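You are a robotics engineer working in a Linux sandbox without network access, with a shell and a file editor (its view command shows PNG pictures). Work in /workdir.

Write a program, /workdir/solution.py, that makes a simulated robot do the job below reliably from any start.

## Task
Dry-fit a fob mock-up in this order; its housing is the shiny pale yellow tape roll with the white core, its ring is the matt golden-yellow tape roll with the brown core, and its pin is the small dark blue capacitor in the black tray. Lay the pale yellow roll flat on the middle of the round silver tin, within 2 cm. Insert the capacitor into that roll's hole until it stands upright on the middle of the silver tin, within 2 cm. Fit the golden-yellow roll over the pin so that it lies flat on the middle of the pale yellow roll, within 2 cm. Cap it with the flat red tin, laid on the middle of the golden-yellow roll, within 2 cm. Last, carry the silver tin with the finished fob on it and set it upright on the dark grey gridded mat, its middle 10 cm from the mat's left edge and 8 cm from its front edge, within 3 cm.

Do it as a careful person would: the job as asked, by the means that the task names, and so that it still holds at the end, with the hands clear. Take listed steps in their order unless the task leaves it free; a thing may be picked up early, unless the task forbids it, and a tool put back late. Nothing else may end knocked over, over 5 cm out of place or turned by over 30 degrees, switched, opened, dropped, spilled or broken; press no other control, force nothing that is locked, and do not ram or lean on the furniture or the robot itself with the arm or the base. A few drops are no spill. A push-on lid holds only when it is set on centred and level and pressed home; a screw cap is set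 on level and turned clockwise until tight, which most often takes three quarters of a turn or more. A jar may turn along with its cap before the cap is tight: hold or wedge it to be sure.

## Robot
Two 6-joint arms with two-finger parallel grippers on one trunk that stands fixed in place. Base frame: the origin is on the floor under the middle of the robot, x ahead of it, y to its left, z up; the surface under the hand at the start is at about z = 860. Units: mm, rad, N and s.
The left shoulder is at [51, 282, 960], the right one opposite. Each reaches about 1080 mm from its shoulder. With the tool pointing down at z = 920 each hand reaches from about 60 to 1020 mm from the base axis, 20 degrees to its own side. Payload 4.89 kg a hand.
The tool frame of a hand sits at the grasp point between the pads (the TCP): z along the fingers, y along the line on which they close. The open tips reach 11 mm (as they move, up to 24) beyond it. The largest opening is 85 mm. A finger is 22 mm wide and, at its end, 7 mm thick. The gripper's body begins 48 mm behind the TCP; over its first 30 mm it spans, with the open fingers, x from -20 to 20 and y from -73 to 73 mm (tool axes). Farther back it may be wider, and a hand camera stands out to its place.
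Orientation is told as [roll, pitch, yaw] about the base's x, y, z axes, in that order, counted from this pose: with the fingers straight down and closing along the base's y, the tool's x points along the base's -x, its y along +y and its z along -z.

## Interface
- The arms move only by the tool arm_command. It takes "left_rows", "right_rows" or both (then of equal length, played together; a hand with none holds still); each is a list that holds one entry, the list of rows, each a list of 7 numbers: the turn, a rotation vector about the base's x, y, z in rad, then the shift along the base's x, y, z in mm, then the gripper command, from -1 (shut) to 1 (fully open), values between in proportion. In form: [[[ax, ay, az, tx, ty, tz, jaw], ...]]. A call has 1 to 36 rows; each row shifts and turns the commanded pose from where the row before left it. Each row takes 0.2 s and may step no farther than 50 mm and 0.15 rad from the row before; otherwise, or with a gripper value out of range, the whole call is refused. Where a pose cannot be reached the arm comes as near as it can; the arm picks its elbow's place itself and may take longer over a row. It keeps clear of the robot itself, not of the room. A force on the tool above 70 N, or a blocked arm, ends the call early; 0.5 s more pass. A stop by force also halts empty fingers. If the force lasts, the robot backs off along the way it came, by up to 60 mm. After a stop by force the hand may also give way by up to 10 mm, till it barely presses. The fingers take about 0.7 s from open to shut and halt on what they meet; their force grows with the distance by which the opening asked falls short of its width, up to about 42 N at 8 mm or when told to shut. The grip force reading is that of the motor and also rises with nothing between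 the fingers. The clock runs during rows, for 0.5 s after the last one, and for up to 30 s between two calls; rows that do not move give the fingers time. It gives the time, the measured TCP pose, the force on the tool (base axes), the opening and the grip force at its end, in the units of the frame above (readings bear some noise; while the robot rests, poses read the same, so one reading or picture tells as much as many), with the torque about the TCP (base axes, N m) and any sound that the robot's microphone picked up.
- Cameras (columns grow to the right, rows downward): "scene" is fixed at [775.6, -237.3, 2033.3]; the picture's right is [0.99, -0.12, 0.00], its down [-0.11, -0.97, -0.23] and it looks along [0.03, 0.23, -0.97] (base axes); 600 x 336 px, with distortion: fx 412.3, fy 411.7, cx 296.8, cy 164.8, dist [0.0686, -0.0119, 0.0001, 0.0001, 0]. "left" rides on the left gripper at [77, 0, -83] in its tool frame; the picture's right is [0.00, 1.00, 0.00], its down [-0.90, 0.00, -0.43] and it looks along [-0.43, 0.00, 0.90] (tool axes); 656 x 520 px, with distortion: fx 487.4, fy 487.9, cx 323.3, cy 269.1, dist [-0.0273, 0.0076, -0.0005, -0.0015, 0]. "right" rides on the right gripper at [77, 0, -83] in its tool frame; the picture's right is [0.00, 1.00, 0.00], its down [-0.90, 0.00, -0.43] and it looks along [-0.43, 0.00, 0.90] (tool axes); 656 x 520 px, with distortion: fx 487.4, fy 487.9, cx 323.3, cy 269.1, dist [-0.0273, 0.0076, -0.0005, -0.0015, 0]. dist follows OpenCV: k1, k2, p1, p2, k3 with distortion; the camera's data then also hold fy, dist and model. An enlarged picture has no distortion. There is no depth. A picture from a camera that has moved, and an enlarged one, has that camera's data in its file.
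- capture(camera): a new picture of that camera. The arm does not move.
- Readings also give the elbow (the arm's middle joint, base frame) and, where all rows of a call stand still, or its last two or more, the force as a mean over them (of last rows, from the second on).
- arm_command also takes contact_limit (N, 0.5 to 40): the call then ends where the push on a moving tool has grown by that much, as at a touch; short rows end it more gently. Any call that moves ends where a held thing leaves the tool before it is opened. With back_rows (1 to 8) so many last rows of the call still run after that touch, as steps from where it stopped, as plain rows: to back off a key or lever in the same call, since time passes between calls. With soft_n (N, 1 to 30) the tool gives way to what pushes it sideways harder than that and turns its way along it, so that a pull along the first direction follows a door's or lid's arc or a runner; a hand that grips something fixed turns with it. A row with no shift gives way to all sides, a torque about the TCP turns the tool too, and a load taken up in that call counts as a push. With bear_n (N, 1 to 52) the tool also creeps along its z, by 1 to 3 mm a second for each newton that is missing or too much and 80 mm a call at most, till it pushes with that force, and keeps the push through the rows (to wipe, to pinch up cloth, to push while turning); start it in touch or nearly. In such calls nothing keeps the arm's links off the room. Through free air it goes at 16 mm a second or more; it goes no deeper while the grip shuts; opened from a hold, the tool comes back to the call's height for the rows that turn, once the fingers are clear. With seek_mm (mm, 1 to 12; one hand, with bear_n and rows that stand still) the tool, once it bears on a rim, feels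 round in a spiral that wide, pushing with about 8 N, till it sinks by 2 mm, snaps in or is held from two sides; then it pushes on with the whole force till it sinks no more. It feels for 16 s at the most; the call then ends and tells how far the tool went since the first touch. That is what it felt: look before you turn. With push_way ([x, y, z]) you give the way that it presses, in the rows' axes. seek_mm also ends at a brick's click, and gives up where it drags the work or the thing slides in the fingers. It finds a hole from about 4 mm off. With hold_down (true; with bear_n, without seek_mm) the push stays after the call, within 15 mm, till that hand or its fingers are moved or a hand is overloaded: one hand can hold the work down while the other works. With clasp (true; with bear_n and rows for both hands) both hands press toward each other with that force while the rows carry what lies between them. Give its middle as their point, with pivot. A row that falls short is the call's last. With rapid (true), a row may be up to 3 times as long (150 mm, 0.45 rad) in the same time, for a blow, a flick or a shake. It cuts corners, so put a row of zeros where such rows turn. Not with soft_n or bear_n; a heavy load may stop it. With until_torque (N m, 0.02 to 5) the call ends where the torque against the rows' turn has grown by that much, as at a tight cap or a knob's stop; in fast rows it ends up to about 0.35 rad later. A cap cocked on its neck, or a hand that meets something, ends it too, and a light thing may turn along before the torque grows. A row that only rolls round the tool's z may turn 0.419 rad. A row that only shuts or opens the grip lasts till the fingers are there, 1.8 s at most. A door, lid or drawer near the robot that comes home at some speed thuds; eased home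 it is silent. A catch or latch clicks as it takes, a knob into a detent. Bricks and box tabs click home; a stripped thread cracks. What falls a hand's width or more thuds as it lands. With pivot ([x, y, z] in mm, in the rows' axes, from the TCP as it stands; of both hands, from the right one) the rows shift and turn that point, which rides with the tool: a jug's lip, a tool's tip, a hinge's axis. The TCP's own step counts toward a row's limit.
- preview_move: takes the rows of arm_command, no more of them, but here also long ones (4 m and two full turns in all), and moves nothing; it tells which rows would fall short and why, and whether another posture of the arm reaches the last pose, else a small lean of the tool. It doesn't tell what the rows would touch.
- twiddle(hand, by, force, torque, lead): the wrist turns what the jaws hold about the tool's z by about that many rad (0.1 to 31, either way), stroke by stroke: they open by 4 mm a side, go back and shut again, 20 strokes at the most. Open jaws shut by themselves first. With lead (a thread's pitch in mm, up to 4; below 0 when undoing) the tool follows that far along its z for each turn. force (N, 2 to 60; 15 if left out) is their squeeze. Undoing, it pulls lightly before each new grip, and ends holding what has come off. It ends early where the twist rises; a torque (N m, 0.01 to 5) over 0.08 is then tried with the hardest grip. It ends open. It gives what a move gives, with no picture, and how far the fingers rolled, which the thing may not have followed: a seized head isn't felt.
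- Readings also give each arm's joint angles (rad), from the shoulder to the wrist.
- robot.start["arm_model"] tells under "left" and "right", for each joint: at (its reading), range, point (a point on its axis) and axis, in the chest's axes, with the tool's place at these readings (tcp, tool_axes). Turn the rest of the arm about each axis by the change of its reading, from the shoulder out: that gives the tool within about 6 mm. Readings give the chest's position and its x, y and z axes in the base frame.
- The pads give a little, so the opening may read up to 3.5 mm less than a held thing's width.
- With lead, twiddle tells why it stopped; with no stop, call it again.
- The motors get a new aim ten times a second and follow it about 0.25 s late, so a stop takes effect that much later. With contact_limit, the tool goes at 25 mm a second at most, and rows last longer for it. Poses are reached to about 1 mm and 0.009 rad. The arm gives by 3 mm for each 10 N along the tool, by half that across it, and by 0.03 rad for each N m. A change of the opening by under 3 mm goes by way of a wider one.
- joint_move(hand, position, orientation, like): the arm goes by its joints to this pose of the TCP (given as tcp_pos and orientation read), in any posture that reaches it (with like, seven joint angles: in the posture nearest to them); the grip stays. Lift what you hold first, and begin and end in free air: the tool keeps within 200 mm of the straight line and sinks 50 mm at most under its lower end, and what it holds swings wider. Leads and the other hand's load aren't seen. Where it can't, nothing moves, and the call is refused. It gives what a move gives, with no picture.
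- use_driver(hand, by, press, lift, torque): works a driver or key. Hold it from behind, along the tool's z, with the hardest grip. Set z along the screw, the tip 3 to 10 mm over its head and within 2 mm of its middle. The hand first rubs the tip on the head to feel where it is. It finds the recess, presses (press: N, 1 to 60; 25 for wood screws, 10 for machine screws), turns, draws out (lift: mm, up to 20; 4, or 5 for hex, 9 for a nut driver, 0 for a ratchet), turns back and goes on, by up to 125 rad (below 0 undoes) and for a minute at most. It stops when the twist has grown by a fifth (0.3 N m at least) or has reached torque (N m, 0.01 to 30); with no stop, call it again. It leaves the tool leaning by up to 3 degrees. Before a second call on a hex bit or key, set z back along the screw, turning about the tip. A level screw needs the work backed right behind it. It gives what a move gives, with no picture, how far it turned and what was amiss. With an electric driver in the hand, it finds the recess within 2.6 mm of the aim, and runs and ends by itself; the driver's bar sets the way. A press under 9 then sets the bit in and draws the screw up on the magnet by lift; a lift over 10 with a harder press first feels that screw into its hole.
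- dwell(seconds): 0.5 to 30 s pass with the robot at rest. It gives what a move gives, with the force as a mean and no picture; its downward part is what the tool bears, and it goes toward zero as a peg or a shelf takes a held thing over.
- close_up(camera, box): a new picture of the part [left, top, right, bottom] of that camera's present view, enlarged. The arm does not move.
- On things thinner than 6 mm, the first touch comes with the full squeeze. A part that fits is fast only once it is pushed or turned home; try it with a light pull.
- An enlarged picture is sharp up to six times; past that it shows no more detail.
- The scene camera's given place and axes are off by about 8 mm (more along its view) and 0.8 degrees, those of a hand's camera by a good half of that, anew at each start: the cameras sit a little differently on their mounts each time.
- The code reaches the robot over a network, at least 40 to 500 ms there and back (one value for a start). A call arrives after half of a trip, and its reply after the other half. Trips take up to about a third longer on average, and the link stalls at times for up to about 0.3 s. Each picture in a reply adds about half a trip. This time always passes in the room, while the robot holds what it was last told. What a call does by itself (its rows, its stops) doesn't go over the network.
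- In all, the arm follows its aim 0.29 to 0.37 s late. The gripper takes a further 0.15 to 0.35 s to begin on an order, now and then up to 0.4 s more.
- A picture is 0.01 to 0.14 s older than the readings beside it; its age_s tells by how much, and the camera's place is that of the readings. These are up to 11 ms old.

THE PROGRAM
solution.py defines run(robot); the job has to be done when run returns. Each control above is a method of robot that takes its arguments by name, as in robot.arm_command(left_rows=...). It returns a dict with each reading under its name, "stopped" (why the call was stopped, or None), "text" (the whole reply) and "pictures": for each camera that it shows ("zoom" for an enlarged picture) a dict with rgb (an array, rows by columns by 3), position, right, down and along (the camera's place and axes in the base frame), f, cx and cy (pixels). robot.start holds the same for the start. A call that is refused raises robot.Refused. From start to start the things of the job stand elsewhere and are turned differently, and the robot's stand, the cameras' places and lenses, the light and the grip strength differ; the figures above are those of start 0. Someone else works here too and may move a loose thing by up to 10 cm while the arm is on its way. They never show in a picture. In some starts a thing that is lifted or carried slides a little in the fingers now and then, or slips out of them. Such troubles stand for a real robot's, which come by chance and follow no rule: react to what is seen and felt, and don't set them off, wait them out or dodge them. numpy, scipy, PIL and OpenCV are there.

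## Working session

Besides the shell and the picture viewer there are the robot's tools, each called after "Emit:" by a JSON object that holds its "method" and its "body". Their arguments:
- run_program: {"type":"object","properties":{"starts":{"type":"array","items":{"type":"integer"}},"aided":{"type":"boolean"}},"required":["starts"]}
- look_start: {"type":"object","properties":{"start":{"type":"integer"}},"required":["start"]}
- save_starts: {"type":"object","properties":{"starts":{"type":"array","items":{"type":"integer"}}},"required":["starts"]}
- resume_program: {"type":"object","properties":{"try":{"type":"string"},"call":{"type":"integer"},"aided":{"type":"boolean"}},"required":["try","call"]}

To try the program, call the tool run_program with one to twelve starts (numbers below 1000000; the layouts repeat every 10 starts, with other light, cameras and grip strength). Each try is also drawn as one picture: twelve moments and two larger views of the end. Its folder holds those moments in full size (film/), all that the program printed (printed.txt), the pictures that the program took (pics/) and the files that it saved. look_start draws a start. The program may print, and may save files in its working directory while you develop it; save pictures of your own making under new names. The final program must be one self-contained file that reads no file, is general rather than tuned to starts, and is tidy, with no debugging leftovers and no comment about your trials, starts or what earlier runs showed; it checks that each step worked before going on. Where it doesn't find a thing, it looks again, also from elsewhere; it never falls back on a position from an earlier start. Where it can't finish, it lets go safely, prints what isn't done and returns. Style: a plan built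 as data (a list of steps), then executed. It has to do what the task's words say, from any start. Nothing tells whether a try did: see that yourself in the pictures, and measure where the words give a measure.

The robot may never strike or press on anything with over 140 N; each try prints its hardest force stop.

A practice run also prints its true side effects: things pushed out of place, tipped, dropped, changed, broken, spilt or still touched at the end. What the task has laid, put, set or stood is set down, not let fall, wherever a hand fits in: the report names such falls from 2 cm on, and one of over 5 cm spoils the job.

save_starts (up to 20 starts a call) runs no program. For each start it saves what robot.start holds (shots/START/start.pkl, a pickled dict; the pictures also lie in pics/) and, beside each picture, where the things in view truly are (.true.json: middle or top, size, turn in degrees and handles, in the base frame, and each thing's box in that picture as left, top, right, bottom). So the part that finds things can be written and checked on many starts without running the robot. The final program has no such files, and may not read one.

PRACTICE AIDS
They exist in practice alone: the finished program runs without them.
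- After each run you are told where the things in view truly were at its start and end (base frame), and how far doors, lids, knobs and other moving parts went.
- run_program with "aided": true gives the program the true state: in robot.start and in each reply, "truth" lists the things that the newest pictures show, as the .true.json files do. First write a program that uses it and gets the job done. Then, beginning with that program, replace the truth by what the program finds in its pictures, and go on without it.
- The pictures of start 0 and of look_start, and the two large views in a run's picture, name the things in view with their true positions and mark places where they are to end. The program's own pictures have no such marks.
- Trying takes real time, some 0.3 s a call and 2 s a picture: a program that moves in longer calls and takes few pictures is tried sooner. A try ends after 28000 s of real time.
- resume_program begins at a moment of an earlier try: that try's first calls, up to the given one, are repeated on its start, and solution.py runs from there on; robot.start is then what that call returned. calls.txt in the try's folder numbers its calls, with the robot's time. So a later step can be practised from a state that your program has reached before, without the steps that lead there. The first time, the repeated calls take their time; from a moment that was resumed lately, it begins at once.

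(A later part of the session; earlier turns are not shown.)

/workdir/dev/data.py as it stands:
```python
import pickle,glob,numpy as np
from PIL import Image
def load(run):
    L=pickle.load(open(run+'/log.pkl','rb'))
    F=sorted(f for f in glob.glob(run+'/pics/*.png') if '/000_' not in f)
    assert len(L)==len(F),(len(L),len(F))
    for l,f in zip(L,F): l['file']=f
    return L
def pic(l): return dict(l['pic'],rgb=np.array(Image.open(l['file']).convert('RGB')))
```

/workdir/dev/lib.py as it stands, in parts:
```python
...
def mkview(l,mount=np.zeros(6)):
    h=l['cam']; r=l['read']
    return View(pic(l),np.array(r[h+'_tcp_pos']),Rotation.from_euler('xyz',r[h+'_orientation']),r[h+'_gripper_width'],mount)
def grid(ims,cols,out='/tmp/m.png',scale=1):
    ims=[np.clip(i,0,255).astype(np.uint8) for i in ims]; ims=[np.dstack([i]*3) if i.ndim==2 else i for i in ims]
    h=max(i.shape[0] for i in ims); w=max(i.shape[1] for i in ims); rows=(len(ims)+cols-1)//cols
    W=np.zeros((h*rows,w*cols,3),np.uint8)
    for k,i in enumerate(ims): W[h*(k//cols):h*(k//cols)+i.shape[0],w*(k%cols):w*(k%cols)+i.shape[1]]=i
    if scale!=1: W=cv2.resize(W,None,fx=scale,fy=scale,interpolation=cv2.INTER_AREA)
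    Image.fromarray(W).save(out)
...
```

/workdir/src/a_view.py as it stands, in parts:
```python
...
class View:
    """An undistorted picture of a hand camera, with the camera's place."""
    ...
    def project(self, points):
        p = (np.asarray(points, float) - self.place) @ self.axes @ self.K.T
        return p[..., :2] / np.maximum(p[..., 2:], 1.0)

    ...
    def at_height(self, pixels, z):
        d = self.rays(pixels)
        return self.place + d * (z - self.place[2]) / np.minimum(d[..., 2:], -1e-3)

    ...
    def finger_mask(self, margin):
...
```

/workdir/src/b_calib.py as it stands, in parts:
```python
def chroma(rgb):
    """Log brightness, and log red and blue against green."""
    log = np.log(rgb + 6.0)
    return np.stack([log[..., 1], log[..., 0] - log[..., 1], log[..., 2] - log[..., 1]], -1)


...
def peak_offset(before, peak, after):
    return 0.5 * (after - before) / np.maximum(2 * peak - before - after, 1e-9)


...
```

```bash
cd /workdir && cat > src/c_find.py <<'EOF'
from typing import NamedTuple
UP = np.array([0.0, 0.0, 1.0])


class Shape(NamedTuple):
    radius: float
    height: float
    core: float = 0.0


SHAPES = {
    "silver": Shape(30.0, 23.0),
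    "pale": Shape(29.0, 20.0, 19.1),
    "pin": Shape(7.5, 25.0),
    "gold": Shape(31.0, 19.0, 20.0),
    "red": Shape(23.0, 10.0),
}


class Pose(NamedTuple):
    """Where a round thing is: its middle and its axis."""
    middle: np.ndarray
    axis: np.ndarray = UP

    @property
    def tilt(self):
        return np.degrees(np.arccos(np.clip(self.axis[2], -1, 1)))


def ramp(x, zero, one):
    return np.clip((x - zero) / (one - zero), 0, 1)


def units(v):
    return v / np.maximum(np.linalg.norm(v, axis=-1, keepdims=True), 1e-9)


def pick(image, pixels):
    """The image's values at these pixels; NaN outside it."""
    p = np.asarray(pixels, np.float32).reshape(-1, pixels.shape[-2], 2)
    values = cv2.remap(image, p, None, cv2.INTER_LINEAR, borderValue=(np.nan,) * 4)
    return values.reshape(pixels.shape[:-1] + image.shape[2:])


def likeness(view, name):
    """How much each pixel looks like the thing's face, and like its wall; NaN where hidden."""
    light, red, blue = cv2.split(view.colour)
    if name in ("pale", "gold"):
        hue = (red + 0.07 * light) * (1 if name == "gold" else -1)
        face = wall = ramp(blue, -0.1, -0.3) * (0.3 + 0.7 * ramp(hue, -0.03, 0.01)) * ramp(abs(red), 0.3, 0.2)
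    elif name == "red":
        face = wall = ramp(red, 0.17, 0.35) * ramp(blue, 0.0, 0.15)
    else:
        face = wall = ramp(blue - red, 0.1, 0.25) * ramp(blue - red, 0.9, 0.7) * ramp(light, -0.45, -0.1)
        if name == "pin":
            wall = ramp(blue, 0.38, 0.6) * ramp(light, -0.3, -0.7)
    return np.where(view.hidden[..., None], np.float32("nan"), np.dstack([face, wall]))


def frame(view, middles, axes):
    """For each pose: the axis toward the camera, the radius toward it, and the radius across."""
    eye = view.place - middles
    axes = axes * np.where((eye * axes).sum(-1, keepdims=True) < 0, -1, 1)
    across = units(np.cross(axes, eye + 1e-3))
    return axes, np.cross(across, axes), across


def surface(middles, axes, toward, across, spots):
    """Points given as (radius, angle from the camera's side, height from the middle) on each pose."""
    radius, angle, height = np.asarray(spots, float).T
    local = np.stack([radius * np.cos(angle), radius * np.sin(angle), height], -1)
    return middles[..., None, :] + local @ np.stack([toward, across, axes], -2)


def resemblance(view, like, name, middles, axes):
    """Up to 1 for a pose that covers the thing's colours and has none of them around it."""
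    radius, height, core = SHAPES[name]
    gap, top = min(2.5, radius / 5), height / 2
    circle, front = np.linspace(-np.pi, np.pi, 16, endpoint=False) + 0.2, np.linspace(-1, 1, 5)
    face = [(r, a, top) for r in (max(core + gap, radius / 2), radius - gap) for a in circle]
    wall = [(radius, a, h) for h in (gap - top, 0, top - gap) for a in front]
    low = top if name == "silver" else -top - gap
    rim = [(radius + gap, a, low if abs(a) < 1.5 else top + gap / 2) for a in circle]
    rim += [(radius + gap, a, h) for a in (-1.5, 1.5) for h in (low / 2, top / 2)]
    hole = [(core - gap, a, top) for a in circle if core]
    toward = frame(view, middles, axes)
    values = pick(like, view.project(surface(middles, *toward, face + wall + rim + hole)))
    parts = np.split(values, np.cumsum([len(face), len(wall), len(rim)]), axis=1)
    facing = (units(view.place - middles) * axes).sum(-1)
    face_area = np.abs(facing) * np.pi * radius ** 2
    wall_area = np.sqrt(1.0001 - facing ** 2) * 2 * radius * height * (name != "silver")
    on_face = np.nan_to_num(np.where(facing[:, None] > 0, parts[0][..., 0], parts[0].max(-1)), nan=0.55).mean(1)
    if core:
        on_face -= np.nan_to_num(parts[3][..., 0], nan=0.2).mean(1)
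    on_wall = np.nan_to_num(parts[1][..., 1], nan=0.55).mean(1)
    around = np.nan_to_num(parts[2][..., 1], nan=0.2).mean(1)
    return (on_face * face_area + on_wall * wall_area) / (face_area + wall_area) - around


def rough_poses(view, like, name, inside):
    """The likeliest pose for each patch of the thing's colour, found by a narrowing random search."""
    radius, height, _ = SHAPES[name]
    random = np.random.default_rng(0)
    mask = cv2.morphologyEx((like[..., 1] > 0.55).astype(np.uint8), cv2.MORPH_OPEN, np.ones((3, 3)))
    poses = []
    for outline in cv2.findContours(mask, cv2.RETR_EXTERNAL, cv2.CHAIN_APPROX_NONE)[0]:
        outline = outline[:, 0]
        spot = view.at_height(outline.mean(0), BENCH + height)
        scale = np.linalg.norm(spot - view.place) / view.K[0, 0]
        if cv2.contourArea(cv2.convexHull(outline)) * scale ** 2 < 0.5 * radius ** 2 or not inside(spot):
            continue
        count, kept = 1500, 12
        axes = units(random.normal(size=(count, 3)))
        axes[:count if name == "silver" else count // 3] = UP
        z = (BENCH + np.abs(axes[:, 2]) * height / 2 + np.hypot(*axes[:, :2].T) * radius
             + random.choice([0, 0, 0, 10, 23, 43, 62], count))
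        pixels = outline[random.integers(len(outline), size=(count, 5))].mean(1)
        middles = view.at_height(pixels, z[:, None])
        for step in (0.3, 0.3, 0.2, 0.2, 0.12, 0.08, 0.05, 0):
            scores = resemblance(view, like, name, middles, axes)
            if len(scores) == count:
                best = np.argsort(-scores)[:kept]
            else:
                best = scores.reshape(-1, kept).argmax(0) * kept + np.arange(kept)
            jitter = random.normal(size=(3, 40 if step else 1, kept, 3)) * step
            jitter[:, 0] = 0
            sight = units(middles[best] - view.place)
            middles = (middles[best] + jitter[0] * radius / 2 + jitter[1, ..., :1] * sight * 25).reshape(-1, 3)
            axes = units(axes[best] + jitter[2] * (axes[best, 2:] < 1)).reshape(-1, 3)
        poses += [Pose(middles[i], axes[i]) for i in np.argsort(-scores[best])[:2] if scores[best[i]] > 0.5]
    return poses


def edge_spots(view, name, pose):
    """Spots on the thing's visible edges, and for each a spot just off the thing's colour."""
    radius, height, core = SHAPES[name]
    axis, toward, _ = frame(view, *pose)
    eye, top = view.place - pose.middle, height / 2
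    side = np.arccos(min(1, radius / max(eye @ toward, 1)))
    circle = np.linspace(-np.pi, np.pi, 48, endpoint=False)
    edges = [((radius, a, top), (radius + 1, a, top)) for a in circle]
    if core and eye @ axis > top + 0.25 * np.linalg.norm(eye):
        edges += [((core, a, top), (core - 1, a, top)) for a in circle]
    if side > 0.3 and (name == "pin" or pose.tilt > 20):
        edges += [((radius, a, -top), (radius + 1, a, -top - 1)) for a in np.linspace(-side, side, 16)]
        edges += [((radius, a, h), (radius + 1, a, h)) for a in (-side, side) for h in np.linspace(-top, top, 12)]
    return np.array(edges).transpose(1, 0, 2), len(edges) - 24 * (len(edges) % 48 > 0)


def find_edges(view, like, name, pose, search):
    """The strongest step in colour across each predicted edge: spots, normals, pixels, strengths."""
    (spots, beside), arcs = edge_spots(view, name, pose)
    along = spots + np.where(np.arange(len(spots))[:, None] < arcs, [0, 0.01, 0], [0, 0, 0.1])
    toward = frame(view, *pose)
    here, off, ahead = (view.project(surface(pose.middle, *toward, s)) for s in (spots, beside, along))
    normals = units((ahead - here)[:, ::-1] * [1, -1])
    normals *= np.where(((off - here) * normals).sum(1, keepdims=True) < 0, -1, 1)
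    reach = int(np.clip(search * view.K[0, 0] / np.linalg.norm(view.place - pose.middle), 2, 40))
    steps = np.arange(-reach - 4, reach + 5)
    line = here[:, None] + normals[:, None] * steps[:, None]
    rgb, colours = pick(view.smooth, line), pick(like, line)
    seen = np.isfinite(colours).all((1, 2))
    slope = np.nan_to_num(np.linalg.norm(rgb[:, 4:-2] - rgb[:, 2:-4], axis=-1))
    leaves = np.nan_to_num(colours[:, :-6] - colours[:, 6:]).max(-1).clip(0, 1)
    peaks = (slope[:, 1:-1] >= slope[:, :-2]) & (slope[:, 1:-1] >= slope[:, 2:])
    merit = (np.sqrt(slope) * (0.3 + leaves))[:, 1:-1] * peaks * np.exp(-0.5 * (steps[4:-4] / reach) ** 2)
    rows, best = np.arange(len(spots)), merit.argmax(1) + 1
    shift = steps[best + 3] + peak_offset(*(slope[rows, best + k] for k in (-1, 0, 1))).clip(-1, 1)
    clear = merit.any(1) & (slope[rows, best] > 6)
    return spots[seen], normals[seen], (here + normals * shift[:, None])[seen], clear[seen], len(spots)


def fit_pose(views, name, pose, search=4.0, level=False):
    """Fit the thing's edges from this pose on (if level, only sideways): the pose and how well it fits."""
    likes = [view.likeness(name) for view in views]
    for reach in (search, search * 0.6, 1.5, 0.8):
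        edges = [find_edges(v, like, name, pose, reach) for v, like in zip(views, likes)]
        clear = np.concatenate([e[3] for e in edges])
        if clear.sum() < 12:
            return pose, 0.0
        frames = [np.array(frame(v, *pose)) for v in views]

        def misfit(change):
            turn = Rotation.from_rotvec(change[3:] @ frames[0][1:] / 30)
            return np.concatenate([
                ((v.project(surface(pose.middle + change[:3], *turn.apply(f), e[0].reshape(-1, 3))) - e[2]) * e[1]).sum(1)
                for v, f, e in zip(views, frames, edges)])

        errors, change = misfit(np.zeros(5)), np.zeros(5)
        slopes = np.stack([misfit(d * 0.01) - errors for d in np.eye(5)], 1) * 100
        stiffness = np.diag([1e-3, 1e-3] + ([1e9] * 3 if level else [0.003 * reach ** 2] + [0.03 * reach ** 2] * 2))
        for scale in np.geomspace(3 * reach, 0.7, 8):
            weighted = slopes.T * clear / (1 + ((errors + slopes @ change) / scale) ** 2) ** 2
            change = -np.linalg.solve(weighted @ slopes + stiffness, weighted @ errors)
        errors = misfit(change)
        pose = Pose(pose.middle + change[:3], Rotation.from_rotvec(change[3:] @ frames[0][1:] / 30).apply(pose.axis))
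    if name != "pin" and pose.axis[2] < 0:
        pose = Pose(pose.middle, -pose.axis)
    edges_met = (clear & (np.abs(errors) < 1.3)).sum() / max(len(errors), 0.6 * edges[0][4])
    colours_met = max(resemblance(v, like, name, pose.middle[None], pose.axis[None])[0] for v, like in zip(views, likes))
    return pose, (edges_met, colours_met)
EOF
cat >> dev/lib.py <<'EOF'
M=pickle.load(open('/workdir/dev/M.pkl','rb'))
def _lk(self,name):
    if name not in self.likes: self.likes[name]=likeness(self,name)
    return self.likes[name]
View.likeness=_lk
def full(run,l):
    m,b=M[run,l['cam']]
    if m is None: return None
    v=mkview(l,m); v.smooth=cv2.GaussianBlur(v.rgb,(0,0),.9); v.colour=(chroma(v.smooth)-b).astype(np.float32); v.hidden=v.finger_mask(.5); v.likes={}
    return v
EOF
python3 - <<'EOF'
import sys; sys.path.insert(0,'dev')
from data import *
L=load('runs/003_start7')
for k,t in L[-1]['truth'].items(): print(k,{a:b for a,b in t.items() if a not in('name',)})
print([l['tag'] for l in L])
EOF
```

```text
pale {'centre': [755.0, -169.0, 870.0], 'size': [58.0, 58.0, 20.0], 'yaw': 79.0, 'tilt': 0, 'foot_top_z': [860.0, 880.0]}
silver {'centre': [783.0, -100.0, 871.0], 'size': [60.0, 58.0, 23.0], 'yaw': 41.0, 'tilt': 0, 'foot_top_z': [860.0, 883.0]}
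pin {'centre': [793.0, -54.0, 868.0], 'size': [15.0, 15.0, 31.0], 'yaw': -9.0, 'tilt': 90, 'foot_top_z': [859.0, 877.0]}
gold {'centre': [950.0, 63.0, 871.0], 'size': [62.0, 62.0, 19.0], 'yaw': -72.0, 'tilt': 0, 'foot_top_z': [862.0, 881.0]}
red {'centre': [750.0, -338.0, 864.0], 'size': [48.0, 48.0, 8.0], 'yaw': -90.0, 'tilt': 0, 'foot_top_z': [860.0, 868.0]}
mat {'centre': [1094.0, -137.0, 861.0], 'size': [600.0, 450.0, 2.0], 'yaw': -90.0, 'tilt': 0, 'foot_top_z': [860.0, 862.0]}
tray {'centre': [770.0, 230.0, 871.0], 'size': [150.0, 110.0, 22.0], 'yaw': -90.0, 'tilt': 0, 'foot_top_z': [860.0, 882.0]}
lid {'centre': [793.0, 97.0, 863.0], 'size': [46.0, 46.0, 7.0], 'yaw': -90.0, 'tilt': 0, 'foot_top_z': [860.0, 867.0]}
['survey', 'before pale', 'high pale', 'hover pale', 'around pale', 'gripped pale', 'lifted pale', 'over pale', 'down pale', 'placed pale', 'before pin', 'high pin', 'hover pin', 'around pin', 'gripped pin', 'lifted pin', 'over pin', 'down pin', 'placed pin', 'before gold', 'high gold', 'hover gold', 'around gold', 'gripped gold', 'lifted gold', 'over gold', 'down gold', 'placed gold', 'before red', 'high red', 'hover red', 'around red', 'gripped red', 'lifted red', 'over red', 'down red', 'placed red', 'before carry', 'tilt high', 'tilt hover', 'tilt around', 'tilt gripped', 'tilt over', 'tilt done', 'end']
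```

```bash
cd /workdir && cat > dev/evalfind.py <<'EOF'
exec(open('/workdir/dev/lib.py').read())
cv2.setNumThreads(1)
def true_mid(T,k):
    t=T[k]; c=np.array(t['centre'],float)
    if t['tilt']<8: c[2]=t['foot_top_z'][0]+SHAPES[k].height/2
    return c
def job(run):
    out=[]
    for i,l in enumerate(load(run)):
        if l['cam']=='scene' or l['tag'].split()[0] in('gripped','down') or l['tag'] in('tilt gripped','tilt around','tilt over'): continue
        v=full(run,l)
        if v is None: continue
        for k in SHAPES:
            t=time.time(); c=true_mid(l['truth'],k); res=[]
            for p in rough_poses(v,v.likeness(k),k,lambda s:450<s[0]<1050 and -600<s[1]<450):
                q,s=fit_pose([v],k,p)
                if s!=0: res.append((tuple(q),s))
            px=v.project(c+[0,0,SHAPES[k].height/2]); vis=bool(20<px[0]<636 and 20<px[1]<500 and not v.hidden[int(px[1]),int(px[0])])
            out.append(dict(run=run,i=i,tag=l['tag'],k=k,c=c,tilt=l['truth'][k]['tilt'],res=res,vis=vis,t=time.time()-t,T=l['truth'],d=np.linalg.norm(c-v.place)))
    return out
if __name__=='__main__':
    from multiprocessing import Pool
    runs=sorted({r for r,h in M})
    pickle.dump(sum(Pool(2).map(job,runs,1),[]),open('/tmp/E.pkl','wb'))
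EOF
cat > dev/evalrep.py <<'EOF'
exec(open('/workdir/dev/lib.py').read())
E=pickle.load(open('/tmp/E.pkl','rb'))
order=['silver','pale','pin','gold','red']
for k in SHAPES:
    tp=[];fp=[];miss=[]
    for e in E:
        if e['k']!=k: continue
        c=e['c']; cov=any(np.hypot(*(np.array(e['T'][o]['centre'])-c)[:2])<25 and e['T'][o]['centre'][2]>c[2] for o in order if o not in(k,'pin') and not(k=='pin' and o!='red'))
        good=[(q,s) for q,s in e['res'] if np.linalg.norm(q[0]-c)<6+e['d']*.02]
        bad=[(q,s) for q,s in e['res'] if np.linalg.norm(q[0]-c)>=6+e['d']*.02]
        if good: q,s=max(good,key=lambda x:sum(x[1]))
        if e['vis'] and not cov:
            if good and s[0]>.7 and s[1]>.6: tp.append(np.r_[q[0]-c,Pose(*q).tilt-e['tilt'],s])
            else: miss.append((e['run'][5:],e['i'],e['tag'],np.round(s,2) if good else None))
        fp+=[(round(sum(b[1]),2),e['run'][5:],e['i'],e['tag'],np.round(b[1],2),np.round(b[0][0]-c)) for b in bad if not good or sum(b[1])>sum(s)]
    tp=np.array(tp); print('=====',k,len(tp),'time',np.mean([e['t'] for e in E if e['k']==k]).round(3),'\n med',np.median(tp,0),'\n 3%',np.percentile(tp,3,0),'\n 97%',np.percentile(tp,97,0))
    print(' miss',len(miss),*miss[:7],sep='\n   '); print(' fp',*sorted(fp,key=lambda x:-x[0])[:4],sep='\n   ')
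EOF
time OMP_NUM_THREADS=1 OPENBLAS_NUM_THREADS=1 python3 dev/evalfind.py && python3 dev/evalrep.py | sed 's/array//g; s/np.float64//g'
```

```text
===== silver 42 time 0.033 
 med [-0.19 -0.33 -0.82  0.32  1.    0.93] 
 3% [-1.59 -1.29 -3.46  0.05  0.78  0.78] 
 97% [1.34 0.67 1.43 3.3  1.   1.  ]
 miss
   10
   ('003_start0', 16, 'over pin', ([0.68, 0.54]))
   ('003_start7', 16, 'over pin', None)
   ('005_start0', 3, 'hover pale', None)
   ('005_start0', 6, 'lifted pale', None)
   ('010_start10', 4, 'survey', None)
   ('010_start11', 4, 'survey', None)
   ('010_start14', 4, 'survey', None)
 fp
   ((1.86), '010_start10', 4, 'survey', ([0.94, 0.92]), ([  4., -14., -14.]))
   ((1.86), '010_start10', 4, 'survey', ([0.94, 0.92]), ([  4., -14., -14.]))
   ((1.86), '010_start16', 4, 'survey', ([0.9 , 0.96]), ([  3., -12., -15.]))
   ((1.85), '010_start16', 4, 'survey', ([0.9 , 0.96]), ([  3., -12., -15.]))
===== pale 92 time 0.026 
 med [-0.29 -0.3   0.3   0.19  1.    0.95] 
 3% [-1.98 -6.51 -0.74 -0.12  0.84  0.64] 
 97% [2.79 1.41 2.86 0.92 1.   1.  ]
 miss
   25
   ('003_start0', 6, 'lifted pale', None)
   ('003_start0', 7, 'over pale', None)
   ('003_start7', 2, 'high pale', None)
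   ('003_start7', 3, 'hover pale', None)
   ('003_start7', 4, 'around pale', None)
   ('003_start7', 6, 'lifted pale', None)
   ('003_start7', 7, 'over pale', None)
 fp
   ((1.99), '003_start7', 3, 'hover pale', ([1.  , 0.99]), ([-12.,  -4.,  -0.]))
   ((1.99), '003_start7', 3, 'hover pale', ([1.  , 0.99]), ([-12.,  -4.,  -0.]))
   ((1.99), '003_start7', 34, 'over red', ([1.  , 0.99]), ([-12.,  -5.,   0.]))
   ((1.99), '003_start7', 34, 'over red', ([1.  , 0.99]), ([-12.,  -5.,   0.]))
===== pin 3 time 0.037 
 med [-0.08  7.6  -7.37  4.25  0.88  0.88] 
 3% [-1.17 -8.13 -8.19  4.07  0.74  0.8 ] 
 97% [  2.14   7.82   3.75 120.2    0.88   0.92]
 miss
   114
   ('003_start0', 11, 'high pin', None)
   ('003_start0', 12, 'hover pin', None)
   ('003_start0', 13, 'around pin', None)
   ('003_start0', 15, 'lifted pin', None)
   ('003_start0', 16, 'over pin', None)
   ('003_start0', 18, 'placed pin', None)
   ('003_start0', 25, 'over gold', None)
 fp
   ((1.81), '010_start13', 3, 'survey', ([0.88, 0.94]), ([  3.,  12., -15.]))
   ((1.81), '010_start13', 3, 'survey', ([0.88, 0.94]), ([  3.,  12., -15.]))
   ((1.81), '010_start19', 2, 'survey', ([0.95, 0.86]), ([  9.,   9., -15.]))
   ((1.81), '010_start19', 2, 'survey', ([0.95, 0.86]), ([  9.,   9., -15.]))
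===== gold 74 time 0.02 
 med [-0.78 -0.04  1.29  0.43  0.99  0.94] 
 3% [-5.54 -1.57 -0.28  0.08  0.74  0.65] 
 97% [4.91 1.07 3.72 2.46 1.   1.  ]
 miss
   11
   ('003_start7', 20, 'high gold', None)
   ('003_start7', 21, 'hover gold', None)
   ('003_start7', 22, 'around gold', None)
   ('003_start7', 24, 'lifted gold', None)
   ('003_start7', 25, 'over gold', None)
   ('003_start7', 27, 'placed gold', None)
   ('003_start7', 34, 'over red', None)
 fp
   ((1.99), '003_start7', 20, 'high gold', ([0.99, 1.  ]), ([-13.,  -4.,   1.]))
   ((1.99), '003_start7', 20, 'high gold', ([0.99, 1.  ]), ([-13.,  -4.,   1.]))
   ((1.98), '003_start7', 27, 'placed gold', ([0.99, 0.99]), ([-12.,  -4.,   1.]))
   ((1.98), '003_start7', 27, 'placed gold', ([0.99, 0.99]), ([-12.,  -4.,   1.]))
===== red 95 time 0.016 
 med [-0.03  0.12  0.04  2.31  0.94  0.96] 
 3% [-5.96 -5.85 -7.12  0.53  0.8   0.81] 
 97% [ 3.65  2.84  5.18 22.87  1.    0.99]
 miss
   19
   ('003_start7', 29, 'high red', None)
   ('003_start7', 30, 'hover red', None)
   ('003_start7', 31, 'around red', None)
   ('003_start7', 33, 'lifted red', None)
   ('003_start7', 38, 'tilt high', None)
   ('003_start7', 39, 'tilt hover', None)
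   ('005_start1', 27, 'tilt hover', ([0.68, 0.9 ]))
 fp
   ((1.92), '003_start7', 36, 'placed red', ([0.96, 0.96]), ([ 33., 431.,  -8.]))
   ((1.87), '003_start7', 29, 'high red', ([0.96, 0.91]), ([-16.,  -5.,   3.]))
   ((1.86), '003_start7', 29, 'high red', ([0.94, 0.93]), ([-16.,  -5.,   3.]))
   ((1.86), '003_start7', 31, 'around red', ([0.88, 0.98]), ([-12.,  -4.,  -1.]))
real	0m27.787s
user	0m52.544s
sys	0m0.895s
```

```bash
cd /workdir && cat >> dev/lib.py <<'EOF'
def overlay(v,k,pose,Z=4,half=45,edges=None,base=None):
    c=v.project(pose.middle); A=np.array([[Z,0,(half-c[0])*Z],[0,Z,(half-c[1])*Z]],float)
    im=cv2.warpAffine(v.rgb if base is None else base,A,(int(2*half*Z),)*2,flags=cv2.INTER_CUBIC).clip(0,255).astype(np.uint8)
    (sp,_),_=edge_spots(v,k,pose)
    for p in v.project(surface(pose.middle,*frame(v,*pose),sp)): cv2.circle(im,tuple(int(round(x)) for x in A@np.r_[p,1]),1,(0,255,0),-1)
    if edges:
        e=find_edges(v,v.likeness(k),k,pose,edges)
        for p,ok in zip(e[2],e[3]):
            if ok: cv2.circle(im,tuple(int(round(x)) for x in A@np.r_[p,1]),1,(255,0,0),-1)
    return im
EOF
cat > /tmp/t.py <<'EOF'
exec(open('/workdir/dev/evalfind.py').read().split('def job')[0])
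ims=[]
for k,sel in (('pin',[('010_start10',6,35),('010_start13',3,35),('010_start16',4,35),('005_start4',8,50),('005_start4',10,70)]),('silver',[('010_start10',4,60),('010_start16',4,60),('010_start10',5,110),('010_start13',11,110),('010_start19',2,60)]),('red',[('010_start10',12,80),('010_start16',9,60),('005_start4',22,130),('005_start4',24,100),('005_start1',27,100)])):
    for run,i,half in sel:
        l=load('runs/'+run)[i]; v=full('runs/'+run,l); ims.append(overlay(v,k,Pose(true_mid(l['truth'],k)),170/half,half,2))
grid(ims,5)
EOF
python3 /tmp/t.py && echo ok
```

```text
ok
```

View /tmp/m.png

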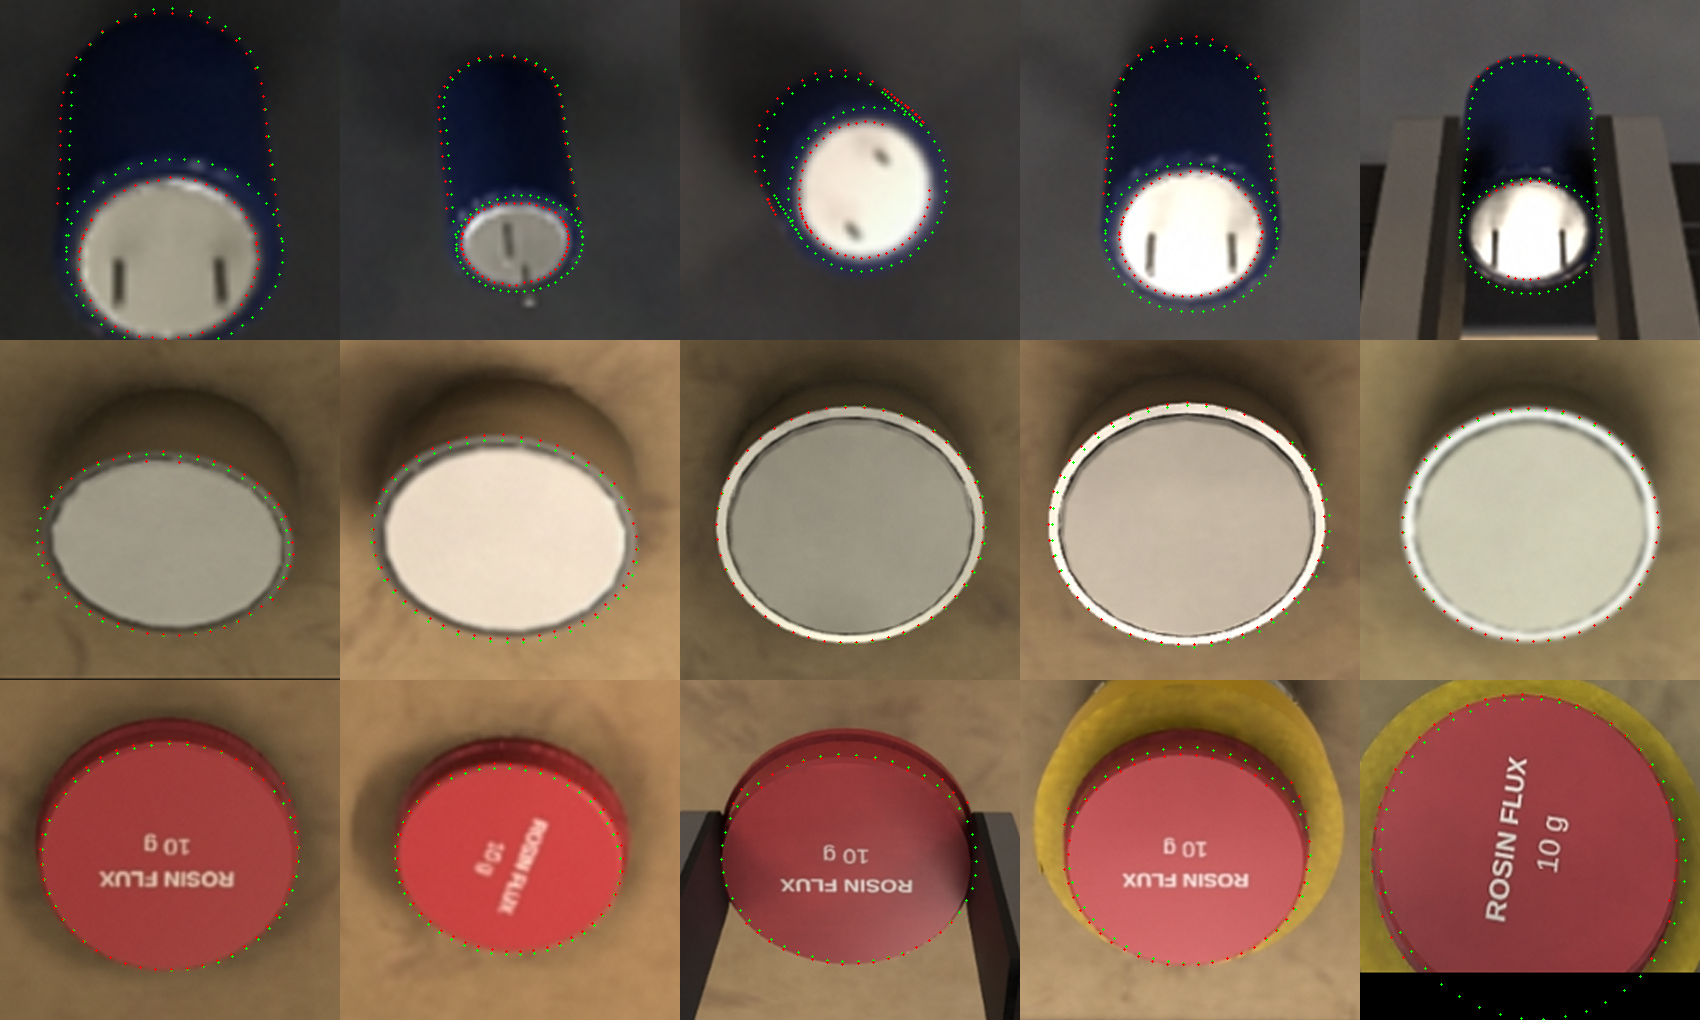

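```bash
cd /workdir && python3 - <<'EOF'
s=open('src/c_find.py').read()
s=s.replace('''class Shape(NamedTuple):
    radius: float
    height: float
    core: float = 0.0
''','''class Shape(NamedTuple):
    """A round thing: the radius and height of its body, and the radii of its top and of its core."""
    radius: float
    height: float
    top: float
    core: float = 0.0
''').replace('Shape(30.0, 23.0)','Shape(29.9, 23.0, 27.6)').replace('Shape(29.0, 20.0, 19.1)','Shape(29.0, 20.0, 29.0, 19.1)').replace('Shape(7.5, 25.0)','Shape(7.5, 25.0, 6.3)').replace('Shape(31.0, 19.0, 20.0)','Shape(31.0, 19.0, 31.0, 20.0)').replace('Shape(23.0, 10.0)','Shape(24.0, 10.0, 23.0)')
s=s.replace('''    radius, height, core = SHAPES[name]
    gap, top''','''    radius, height, disc, core = SHAPES[name]
    gap, top''').replace("radius / 2), radius - gap) for a","radius / 2), disc - gap) for a").replace("radius, height, _ = SHAPES[name]","radius, height = SHAPES[name][:2]")
a=s.index('def edge_spots'); b=s.index('def fit_pose')
s=s[:a]+'''def outlines(view, name, pose):
    """The thing's visible edges, each with its colour on the left, and how face and wall colour end there."""
    radius, height, disc, core = SHAPES[name]
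    axis, toward, _ = frame(view, *pose)
    eye, top = view.place - pose.middle, height / 2
    side = np.arccos(min(0.98, radius / max(eye @ toward, 1)))

    def arc(r, start, end, h):
        count = max(2, round(abs(end - start) * 8))
        return np.linspace([r, start, h], [r, end, h], 2 * count + 1)[1::2]

    if name == "silver":
        return [(arc(r, 0, 2 * np.pi, top), (1, 0)) for r in (radius, disc)]
    if name == "pin" and axis @ pose.axis > 0:
        edges = [(arc(disc, 0, 2 * np.pi, top), (1, 0))]
    else:
        disc = radius if name == "pin" else disc
        edges = [(arc(disc, side, 2 * np.pi - side, top), (0, 1)), (arc(disc, -side, side, top), (0, -0.25))]
    if core and eye @ axis > top + 0.25 * np.linalg.norm(eye):
        edges.append((arc(core, 2 * np.pi, 0, top), (1, 0)))
    if side > 0.4:
        edges.append((arc(radius, -side, side, -top), (0, 1)))
        count = 2 + round(4 * height / radius)
        edges += [(np.linspace([radius, way * side, -way * 0.8 * top], [radius, way * side, way * 0.8 * top], count),
                   (0, 1)) for way in (1, -1)]
    return edges


def find_edges(view, like, name, pose, search):
    """The strongest step in colour across each predicted edge: spots, normals, pixels, whether clear."""
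    edges, toward = outlines(view, name, pose), frame(view, *pose)
    spots = np.concatenate([edge for edge, _ in edges])
    ends = np.concatenate([np.tile(end, (len(edge), 1)) for edge, end in edges])
    curves = [view.project(surface(pose.middle, *toward, edge)) for edge, _ in edges]
    here = np.concatenate(curves)
    normals = units(np.concatenate([np.gradient(c, axis=0) for c in curves])[:, ::-1] * [-1, 1])
    reach = int(np.clip(search * view.K[0, 0] / np.linalg.norm(view.place - pose.middle), 2, 40))
    steps = np.arange(-reach - 4, reach + 5)
    line = here[:, None] + normals[:, None] * steps[:, None]
    rgb, colours = pick(view.smooth, line), pick(like, line)
    seen = np.isfinite(colours[:, reach + 1:reach + 8]).all((1, 2))
    slope = np.nan_to_num(np.linalg.norm(rgb[:, 4:-2] - rgb[:, 2:-4], axis=-1))
    leaves = (np.nan_to_num(colours[:, :-6] - colours[:, 6:]).clip(0, 1) * ends[:, None]).sum(-1)
    peaks = (slope[:, 1:-1] >= slope[:, :-2]) & (slope[:, 1:-1] >= slope[:, 2:])
    merit = (np.sqrt(slope) * (0.3 + leaves))[:, 1:-1] * peaks * np.exp(-0.5 * (steps[4:-4] / reach) ** 2)
    rows, best = np.arange(len(spots)), merit.argmax(1) + 1
    shift = steps[best + 3] + peak_offset(*(slope[rows, best + k] for k in (-1, 0, 1))).clip(-1, 1)
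    clear = merit.any(1) & (slope[rows, best] > 5)
    return spots[seen], normals[seen], (here + normals * shift[:, None])[seen], clear[seen], len(spots)


'''+s[b:]
s=s.replace("    for reach in (search, search * 0.6, 1.5, 0.8):","    search = min(search, SHAPES[name].radius / 3)\n    for reach in (search, search * 0.6, 1.2, 0.7):")
open('src/c_find.py','w').write(s)
s=open('dev/lib.py').read().replace("(sp,_),_=edge_spots(v,k,pose)","sp=np.concatenate([e for e,_ in outlines(v,k,pose)])")
s=s.replace("    if m is None: return None","    if m is None or (run,l['cam']) in BAD: return None")+"BAD={('runs/003_start7','right'),('runs/005_start5','right'),('runs/005_start6','right')}\n"
open('dev/lib.py','w').write(s)
EOF
cat > /tmp/t.py <<'EOF'
# multi-view fit of the sizes
exec(open('/workdir/dev/evalfind.py').read().split('def job')[0])
for k in SHAPES:
    R={}; Zs=[]
    for run in sorted(glob.glob('runs/010_*')):
        L=load(run)
        for h in('left','right'):
            ls=[l for l in L if l['cam']==h]; c=true_mid(ls[-1]['truth'],k)
            V=[full(run,l) for l in ls if np.allclose(true_mid(l['truth'],k),c)]
            V=[v for v in V if (lambda e:len(e[0])>.9*e[4])(find_edges(v,v.likeness(k),k,Pose(c),1))]
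            if len(V)<3: continue
            p,s=fit_pose(V,k,Pose(c),1.5); Zs.append(np.r_[p.middle-c,p.tilt,s])
            for v in V:
                e=find_edges(v,v.likeness(k),k,p,1); r=((e[2]-v.project(surface(p.middle,*frame(v,*p),e[0])))*e[1]).sum(1)
                for sp,x,ok in zip(e[0],r,e[3]):
                    if ok: R.setdefault((round(sp[0],2),round(sp[2]/SHAPES[k].height*2/1.9),bool(np.cos(sp[1])>.5)),[]).append((x,x*np.linalg.norm(v.place-c)/487))
    print(k,len(Zs),np.mean(Zs,0),np.std(Zs,0))
    for key,x in sorted(R.items()): print('   r,h,near',*key,'px,mm',np.median(x,0),len(x))
EOF
python3 /tmp/t.py
```

```text
silver 5 [ 0.21 -0.3  -0.69  1.3   0.91  1.  ] [0.38 0.32 0.25 0.19 0.04 0.  ]
   r,h,near 27.6 1 False px,mm [0.36 0.18] 611
   r,h,near 27.6 1 True px,mm [0.12 0.07] 288
   r,h,near 29.9 1 False px,mm [0.03 0.02] 595
   r,h,near 29.9 1 True px,mm [-0.01 -0.01] 285
pale 4 [0.11 0.14 0.01 0.55 0.93 1.  ] [0.59 0.36 0.09 0.14 0.06 0.  ]
   r,h,near 19.1 1 False px,mm [-0.59 -0.38] 473
   r,h,near 19.1 1 True px,mm [-0.25 -0.16] 210
   r,h,near 29.0 -1 False px,mm [-0.28 -0.2 ] 71
   r,h,near 29.0 -1 True px,mm [-0.04 -0.02] 227
   r,h,near 29.0 0 False px,mm [-0.33 -0.23] 124
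   r,h,near 29.0 1 False px,mm [-0.03 -0.02] 450
   r,h,near 29.0 1 True px,mm [-0.01 -0.01] 234
pin 7 [ 0.19 -0.35 -0.11  0.72  0.9   0.99] [0.42 0.33 0.19 0.21 0.04 0.  ]
   r,h,near 6.3 1 False px,mm [0.09 0.06] 1054
   r,h,near 6.3 1 True px,mm [0.2  0.12] 496
   r,h,near 7.5 -1 False px,mm [0.24 0.15] 236
   r,h,near 7.5 -1 True px,mm [0.05 0.03] 506
   r,h,near 7.5 0 False px,mm [0.58 0.36] 844
gold 2 [-0.24  0.31  0.08  0.38  0.95  1.  ] [0.18 0.21 0.04 0.03 0.   0.  ]
   r,h,near 20.0 1 False px,mm [-0.51 -0.33] 270
   r,h,near 20.0 1 True px,mm [-0.55 -0.35] 128
   r,h,near 31.0 -1 False px,mm [-0.19 -0.13] 31
   r,h,near 31.0 -1 True px,mm [-0.24 -0.16] 131
   r,h,near 31.0 0 False px,mm [-0.1  -0.08] 55
   r,h,near 31.0 0 True px,mm [-0.05 -0.03] 8
   r,h,near 31.0 1 False px,mm [-0.02 -0.01] 237
   r,h,near 31.0 1 True px,mm [0.06 0.04] 132
red 8 [-0.21 -0.1  -0.48  0.59  0.92  0.99] [0.32 0.45 0.07 0.34 0.01 0.01]
   r,h,near 23.0 1 False px,mm [-0.07 -0.05] 1325
   r,h,near 23.0 1 True px,mm [-0.08 -0.05] 675
   r,h,near 24.0 -1 False px,mm [0.26 0.17] 198
   r,h,near 24.0 -1 True px,mm [0.08 0.05] 672
   r,h,near 24.0 0 False px,mm [-0.63 -0.38] 268
```

```bash
cd /workdir && sed -i 's/Shape(29.9, 23.0, 27.6)/Shape(29.9, 22.6, 27.7)/; s/29.0, 19.1)/29.0, 19.4)/; s/31.0, 20.0)/31.0, 20.3)/; s/Shape(7.5, 25.0, 6.3)/Shape(7.7, 25.0, 6.4)/; s/Shape(24.0, 10.0, 23.0)/Shape(24.0, 9.8, 22.9)/' src/c_find.py && cat > dev/ev.sh <<'EOF'
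cd /workdir; OMP_NUM_THREADS=1 OPENBLAS_NUM_THREADS=1 python3 dev/evalfind.py && python3 dev/evalrep.py | sed 's/array//g; s/np.float64//g'
EOF
sed -i "s/,\*miss\[:7\],sep='\\\\n   ')/,*miss[:14])/; s/\[:4\],sep='\\\\n   ')/[:6:2])/" dev/evalrep.py; sh dev/ev.sh
```

```text
===== silver 37 time 0.041 
 med [-0.52 -0.33  0.5   0.28  0.99  1.  ] 
 3% [-1.72 -3.58 -4.34  0.03  0.75  0.95] 
 97% [0.54 0.75 2.38 6.83 1.   1.  ]
 miss 15 ('003_start0', 16, 'over pin', None) ('003_start0', 18, 'placed pin', None) ('003_start7', 16, 'over pin', None) ('003_start7', 18, 'placed pin', None) ('005_start0', 3, 'hover pale', None) ('005_start0', 6, 'lifted pale', None) ('005_start2', 1, 'high pale', ([0.59, 0.86])) ('010_start10', 3, 'survey', ([0.62, 0.89])) ('010_start12', 1, 'survey', None) ('010_start12', 4, 'survey', ([0.61, 1.  ])) ('010_start13', 2, 'survey', None) ('010_start14', 8, 'survey', ([0.62, 1.  ])) ('010_start16', 2, 'survey', None) ('010_start19', 4, 'survey', ([0.68, 0.96]))
 fp ((1.7), '010_start16', 2, 'survey', ([0.7, 1. ]), ([-9., -1., 14.])) ((1.59), '010_start13', 2, 'survey', ([0.59, 1.  ]), ([-17.,   4.,  27.])) ((1.49), '010_start12', 1, 'survey', ([0.6 , 0.89]), ([-7.,  9., 11.]))
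===== pale 91 time 0.029 
 med [-0.13 -0.21 -0.23  0.38  0.95  0.93] 
 3% [-1.62 -2.41 -1.25 -0.01  0.77  0.63] 
 97% [2.47 1.1  1.17 0.9  0.99 1.  ]
 miss 11 ('003_start0', 6, 'lifted pale', ([0.85, 0.54])) ('003_start0', 7, 'over pale', None) ('005_start0', 2, 'hover pale', ([0.97, 0.41])) ('005_start0', 7, 'over pale', ([0.55, 0.55])) ('005_start2', 11, 'over pin', ([0.6 , 0.61])) ('005_start3', 5, 'over pale', ([0.56, 0.55])) ('005_start4', 4, 'lifted pale', ([0.79, 0.53])) ('005_start5', 5, 'over pale', ([0.8 , 0.59])) ('005_start8', 5, 'over pale', ([0.6 , 0.59])) ('010_start11', 10, 'survey', None) ('010_start16', 8, 'survey', ([0.7 , 0.83]))
 fp ((1.29), '005_start4', 15, 'around gold', ([0.66, 0.63]), ([-121., -167.,  -18.])) ((1.24), '005_start4', 26, 'tilt high', ([0.65, 0.58]), ([ 211., -208.,   61.])) ((1.23), '003_start0', 22, 'around gold', ([0.65, 0.58]), ([-96., -74.,  -8.]))
===== pin 70 time 0.047 
 med [ 0.13 -0.42 -0.82  0.6   0.98  0.99] 
 3% [-1.87 -5.46 -5.21  0.09  0.74  0.68] 
 97% [2.86 0.87 2.98 6.54 1.   1.  ]
 miss 42 ('003_start0', 16, 'over pin', ([0.83, 0.59])) ('003_start0', 25, 'over gold', None) ('003_start0', 27, 'placed gold', None) ('003_start0', 38, 'tilt high', None) ('003_start0', 39, 'tilt hover', None) ('003_start7', 15, 'lifted pin', None) ('003_start7', 16, 'over pin', None) ('003_start7', 38, 'tilt high', None) ('005_start0', 13, 'over pin', None) ('005_start0', 14, 'placed pin', None) ('005_start0', 19, 'over gold', None) ('005_start0', 20, 'placed gold', None) ('005_start1', 10, 'lifted pin', None) ('005_start1', 11, 'over pin', ([0.86, 0.52]))
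 fp ((1.7), '005_start5', 10, 'lifted pin', ([0.84, 0.86]), ([  2.,   1., -16.])) ((1.67), '005_start1', 10, 'lifted pin', ([0.82, 0.84]), ([ -0.,  -1., -10.])) ((1.67), '005_start1', 31, 'tilt done', ([0.81, 0.86]), ([ 290., -148.,  -30.]))
===== gold 70 time 0.023 
 med [-0.12 -0.08 -0.09  0.37  0.98  0.93] 
 3% [-1.13 -1.3  -1.07  0.12  0.94  0.68] 
 97% [5.7  0.77 2.15 1.64 1.   1.  ]
 miss 1 ('005_start6', 18, 'placed gold', None)
 fp ((1.15), '005_start2', 31, 'tilt done', ([0.74, 0.41]), ([-2.,  4., 32.])) ((1.01), '005_start4', 31, 'tilt done', ([0.55, 0.46]), ([ 1.,  6., 30.])) ((0.98), '005_start2', 26, 'tilt high', ([0.48, 0.5 ]), ([-4.,  4., 40.]))
===== red 84 time 0.018 
 med [-0.14 -0.05  0.32  1.07  0.91  0.97] 
 3% [-1.33 -1.49 -1.49  0.37  0.78  0.83] 
 97% [ 1.29  1.35  2.96 12.86  0.98  0.99]
 miss 12 ('003_start7', 38, 'tilt high', None) ('003_start7', 39, 'tilt hover', None) ('005_start1', 26, 'tilt high', ([0.65, 0.85])) ('005_start3', 22, 'lifted red', ([0.46, 0.91])) ('005_start3', 23, 'over red', ([0.62, 0.8 ])) ('005_start4', 22, 'lifted red', ([0.41, 0.8 ])) ('005_start4', 23, 'over red', ([0.39, 0.76])) ('005_start5', 27, 'tilt high', ([0.64, 0.94])) ('005_start6', 31, 'tilt done', ([0.68, 0.89])) ('005_start8', 4, 'lifted pale', None) ('005_start8', 22, 'lifted red', ([0.61, 0.72])) ('005_start8', 23, 'over red', ([0.42, 0.7 ]))
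 fp ((1.26), '003_start7', 43, 'tilt done', ([0.49, 0.77]), ([276., 221.,  14.])) ((1.25), '003_start7', 43, 'tilt done', ([0.48, 0.78]), ([276., 221.,  15.])) ((1.23), '005_start8', 23, 'over red', ([0.46, 0.77]), ([  2.,  -0., -15.]))
```

```bash
cd /workdir && cat > dev/see.py <<'EOF'
exec(open('/workdir/dev/evalfind.py').read().split('def job')[0])
ims=[];lk=[]
for a in sys.argv[1:]:
    run,i,k=a.split(':'); run='runs/'+run.replace('s','_start'); l=load(run)[int(i)]; v=full(run,l); c=true_mid(l['truth'],k)
    half=np.hypot(SHAPES[k].radius,SHAPES[k].height/2)*1.35*487/np.linalg.norm(c-v.place)
    p,s=fit_pose([v],k,Pose(c),3); print(a,l['tag'],p.middle-c,round(p.tilt,1),np.round(s,2))
    ims.append(overlay(v,k,p,110/half,half,1.2))
    L=np.nan_to_num(v.likeness(k),nan=.3); lk.append(overlay(v,k,p,110/half,half,base=np.dstack([L[...,0],0*L[...,0],L[...,1]])*255))
grid(ims[:8]+lk[:8]+ims[8:]+lk[8:],8)
EOF
python3 dev/see.py 005s0:2:pale 005s0:7:pale 005s3:5:pale 005s4:15:gold 005s6:18:gold 005s4:22:red 005s8:23:red 010s13:2:silver 005s0:13:pin 005s0:14:pin 005s0:20:pin 005s1:10:pin 005s5:10:pin 003s7:15:pin 005s1:12:pin 005s6:12:pin
```

```text
005s0:2:pale hover pale [ 3.14 -0.96 -0.5 ] 3.7 [0.99 0.39]
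005s0:7:pale over pale [-0.46 -0.18 -0.03] 0.5 [0.83 0.53]
005s3:5:pale over pale [ 0.77 -0.33 -0.65] 0.3 [0.82 0.53]
005s4:15:gold around gold [-0.46  0.08 -0.19] 0.3 [0.99 0.89]
005s6:18:gold placed gold [-0.51  1.24  0.83] 0.1 [0.95 0.97]
005s4:22:red lifted red [ 1.18 -0.66 -0.73] 1.5 [0.85 0.87]
005s8:23:red over red [-0.57  0.22  1.52] 2.4 [0.86 0.64]
010s13:2:silver survey [-1.55  0.21  2.4 ] 0.4 [0.95 1.  ]
005s0:13:pin over pin [ 1.85 -0.32 -3.4 ] 1.9 [0.71 0.49]
005s0:14:pin placed pin [-0.59 -0.17 -0.35] 2.9 [0.83 0.59]
005s0:20:pin placed gold [  6.54   0.18 -10.33] 7.2 [0.73 0.63]
005s1:10:pin lifted pin [ 0.77 -0.58 -1.57] 0.2 [0.98 0.77]
005s5:10:pin lifted pin [-0.37  1.11 -1.21] 1.5 [0.86 0.79]
003s7:15:pin lifted pin [  6.22  -3.48 -11.3 ] 5.3 [0.37 0.37]
005s1:12:pin placed pin [-1.67 -0.76  1.55] 4.3 [0.75 0.59]
005s6:12:pin placed pin [-1.17  1.03  1.44] 2.7 [0.83 0.6 ]
```

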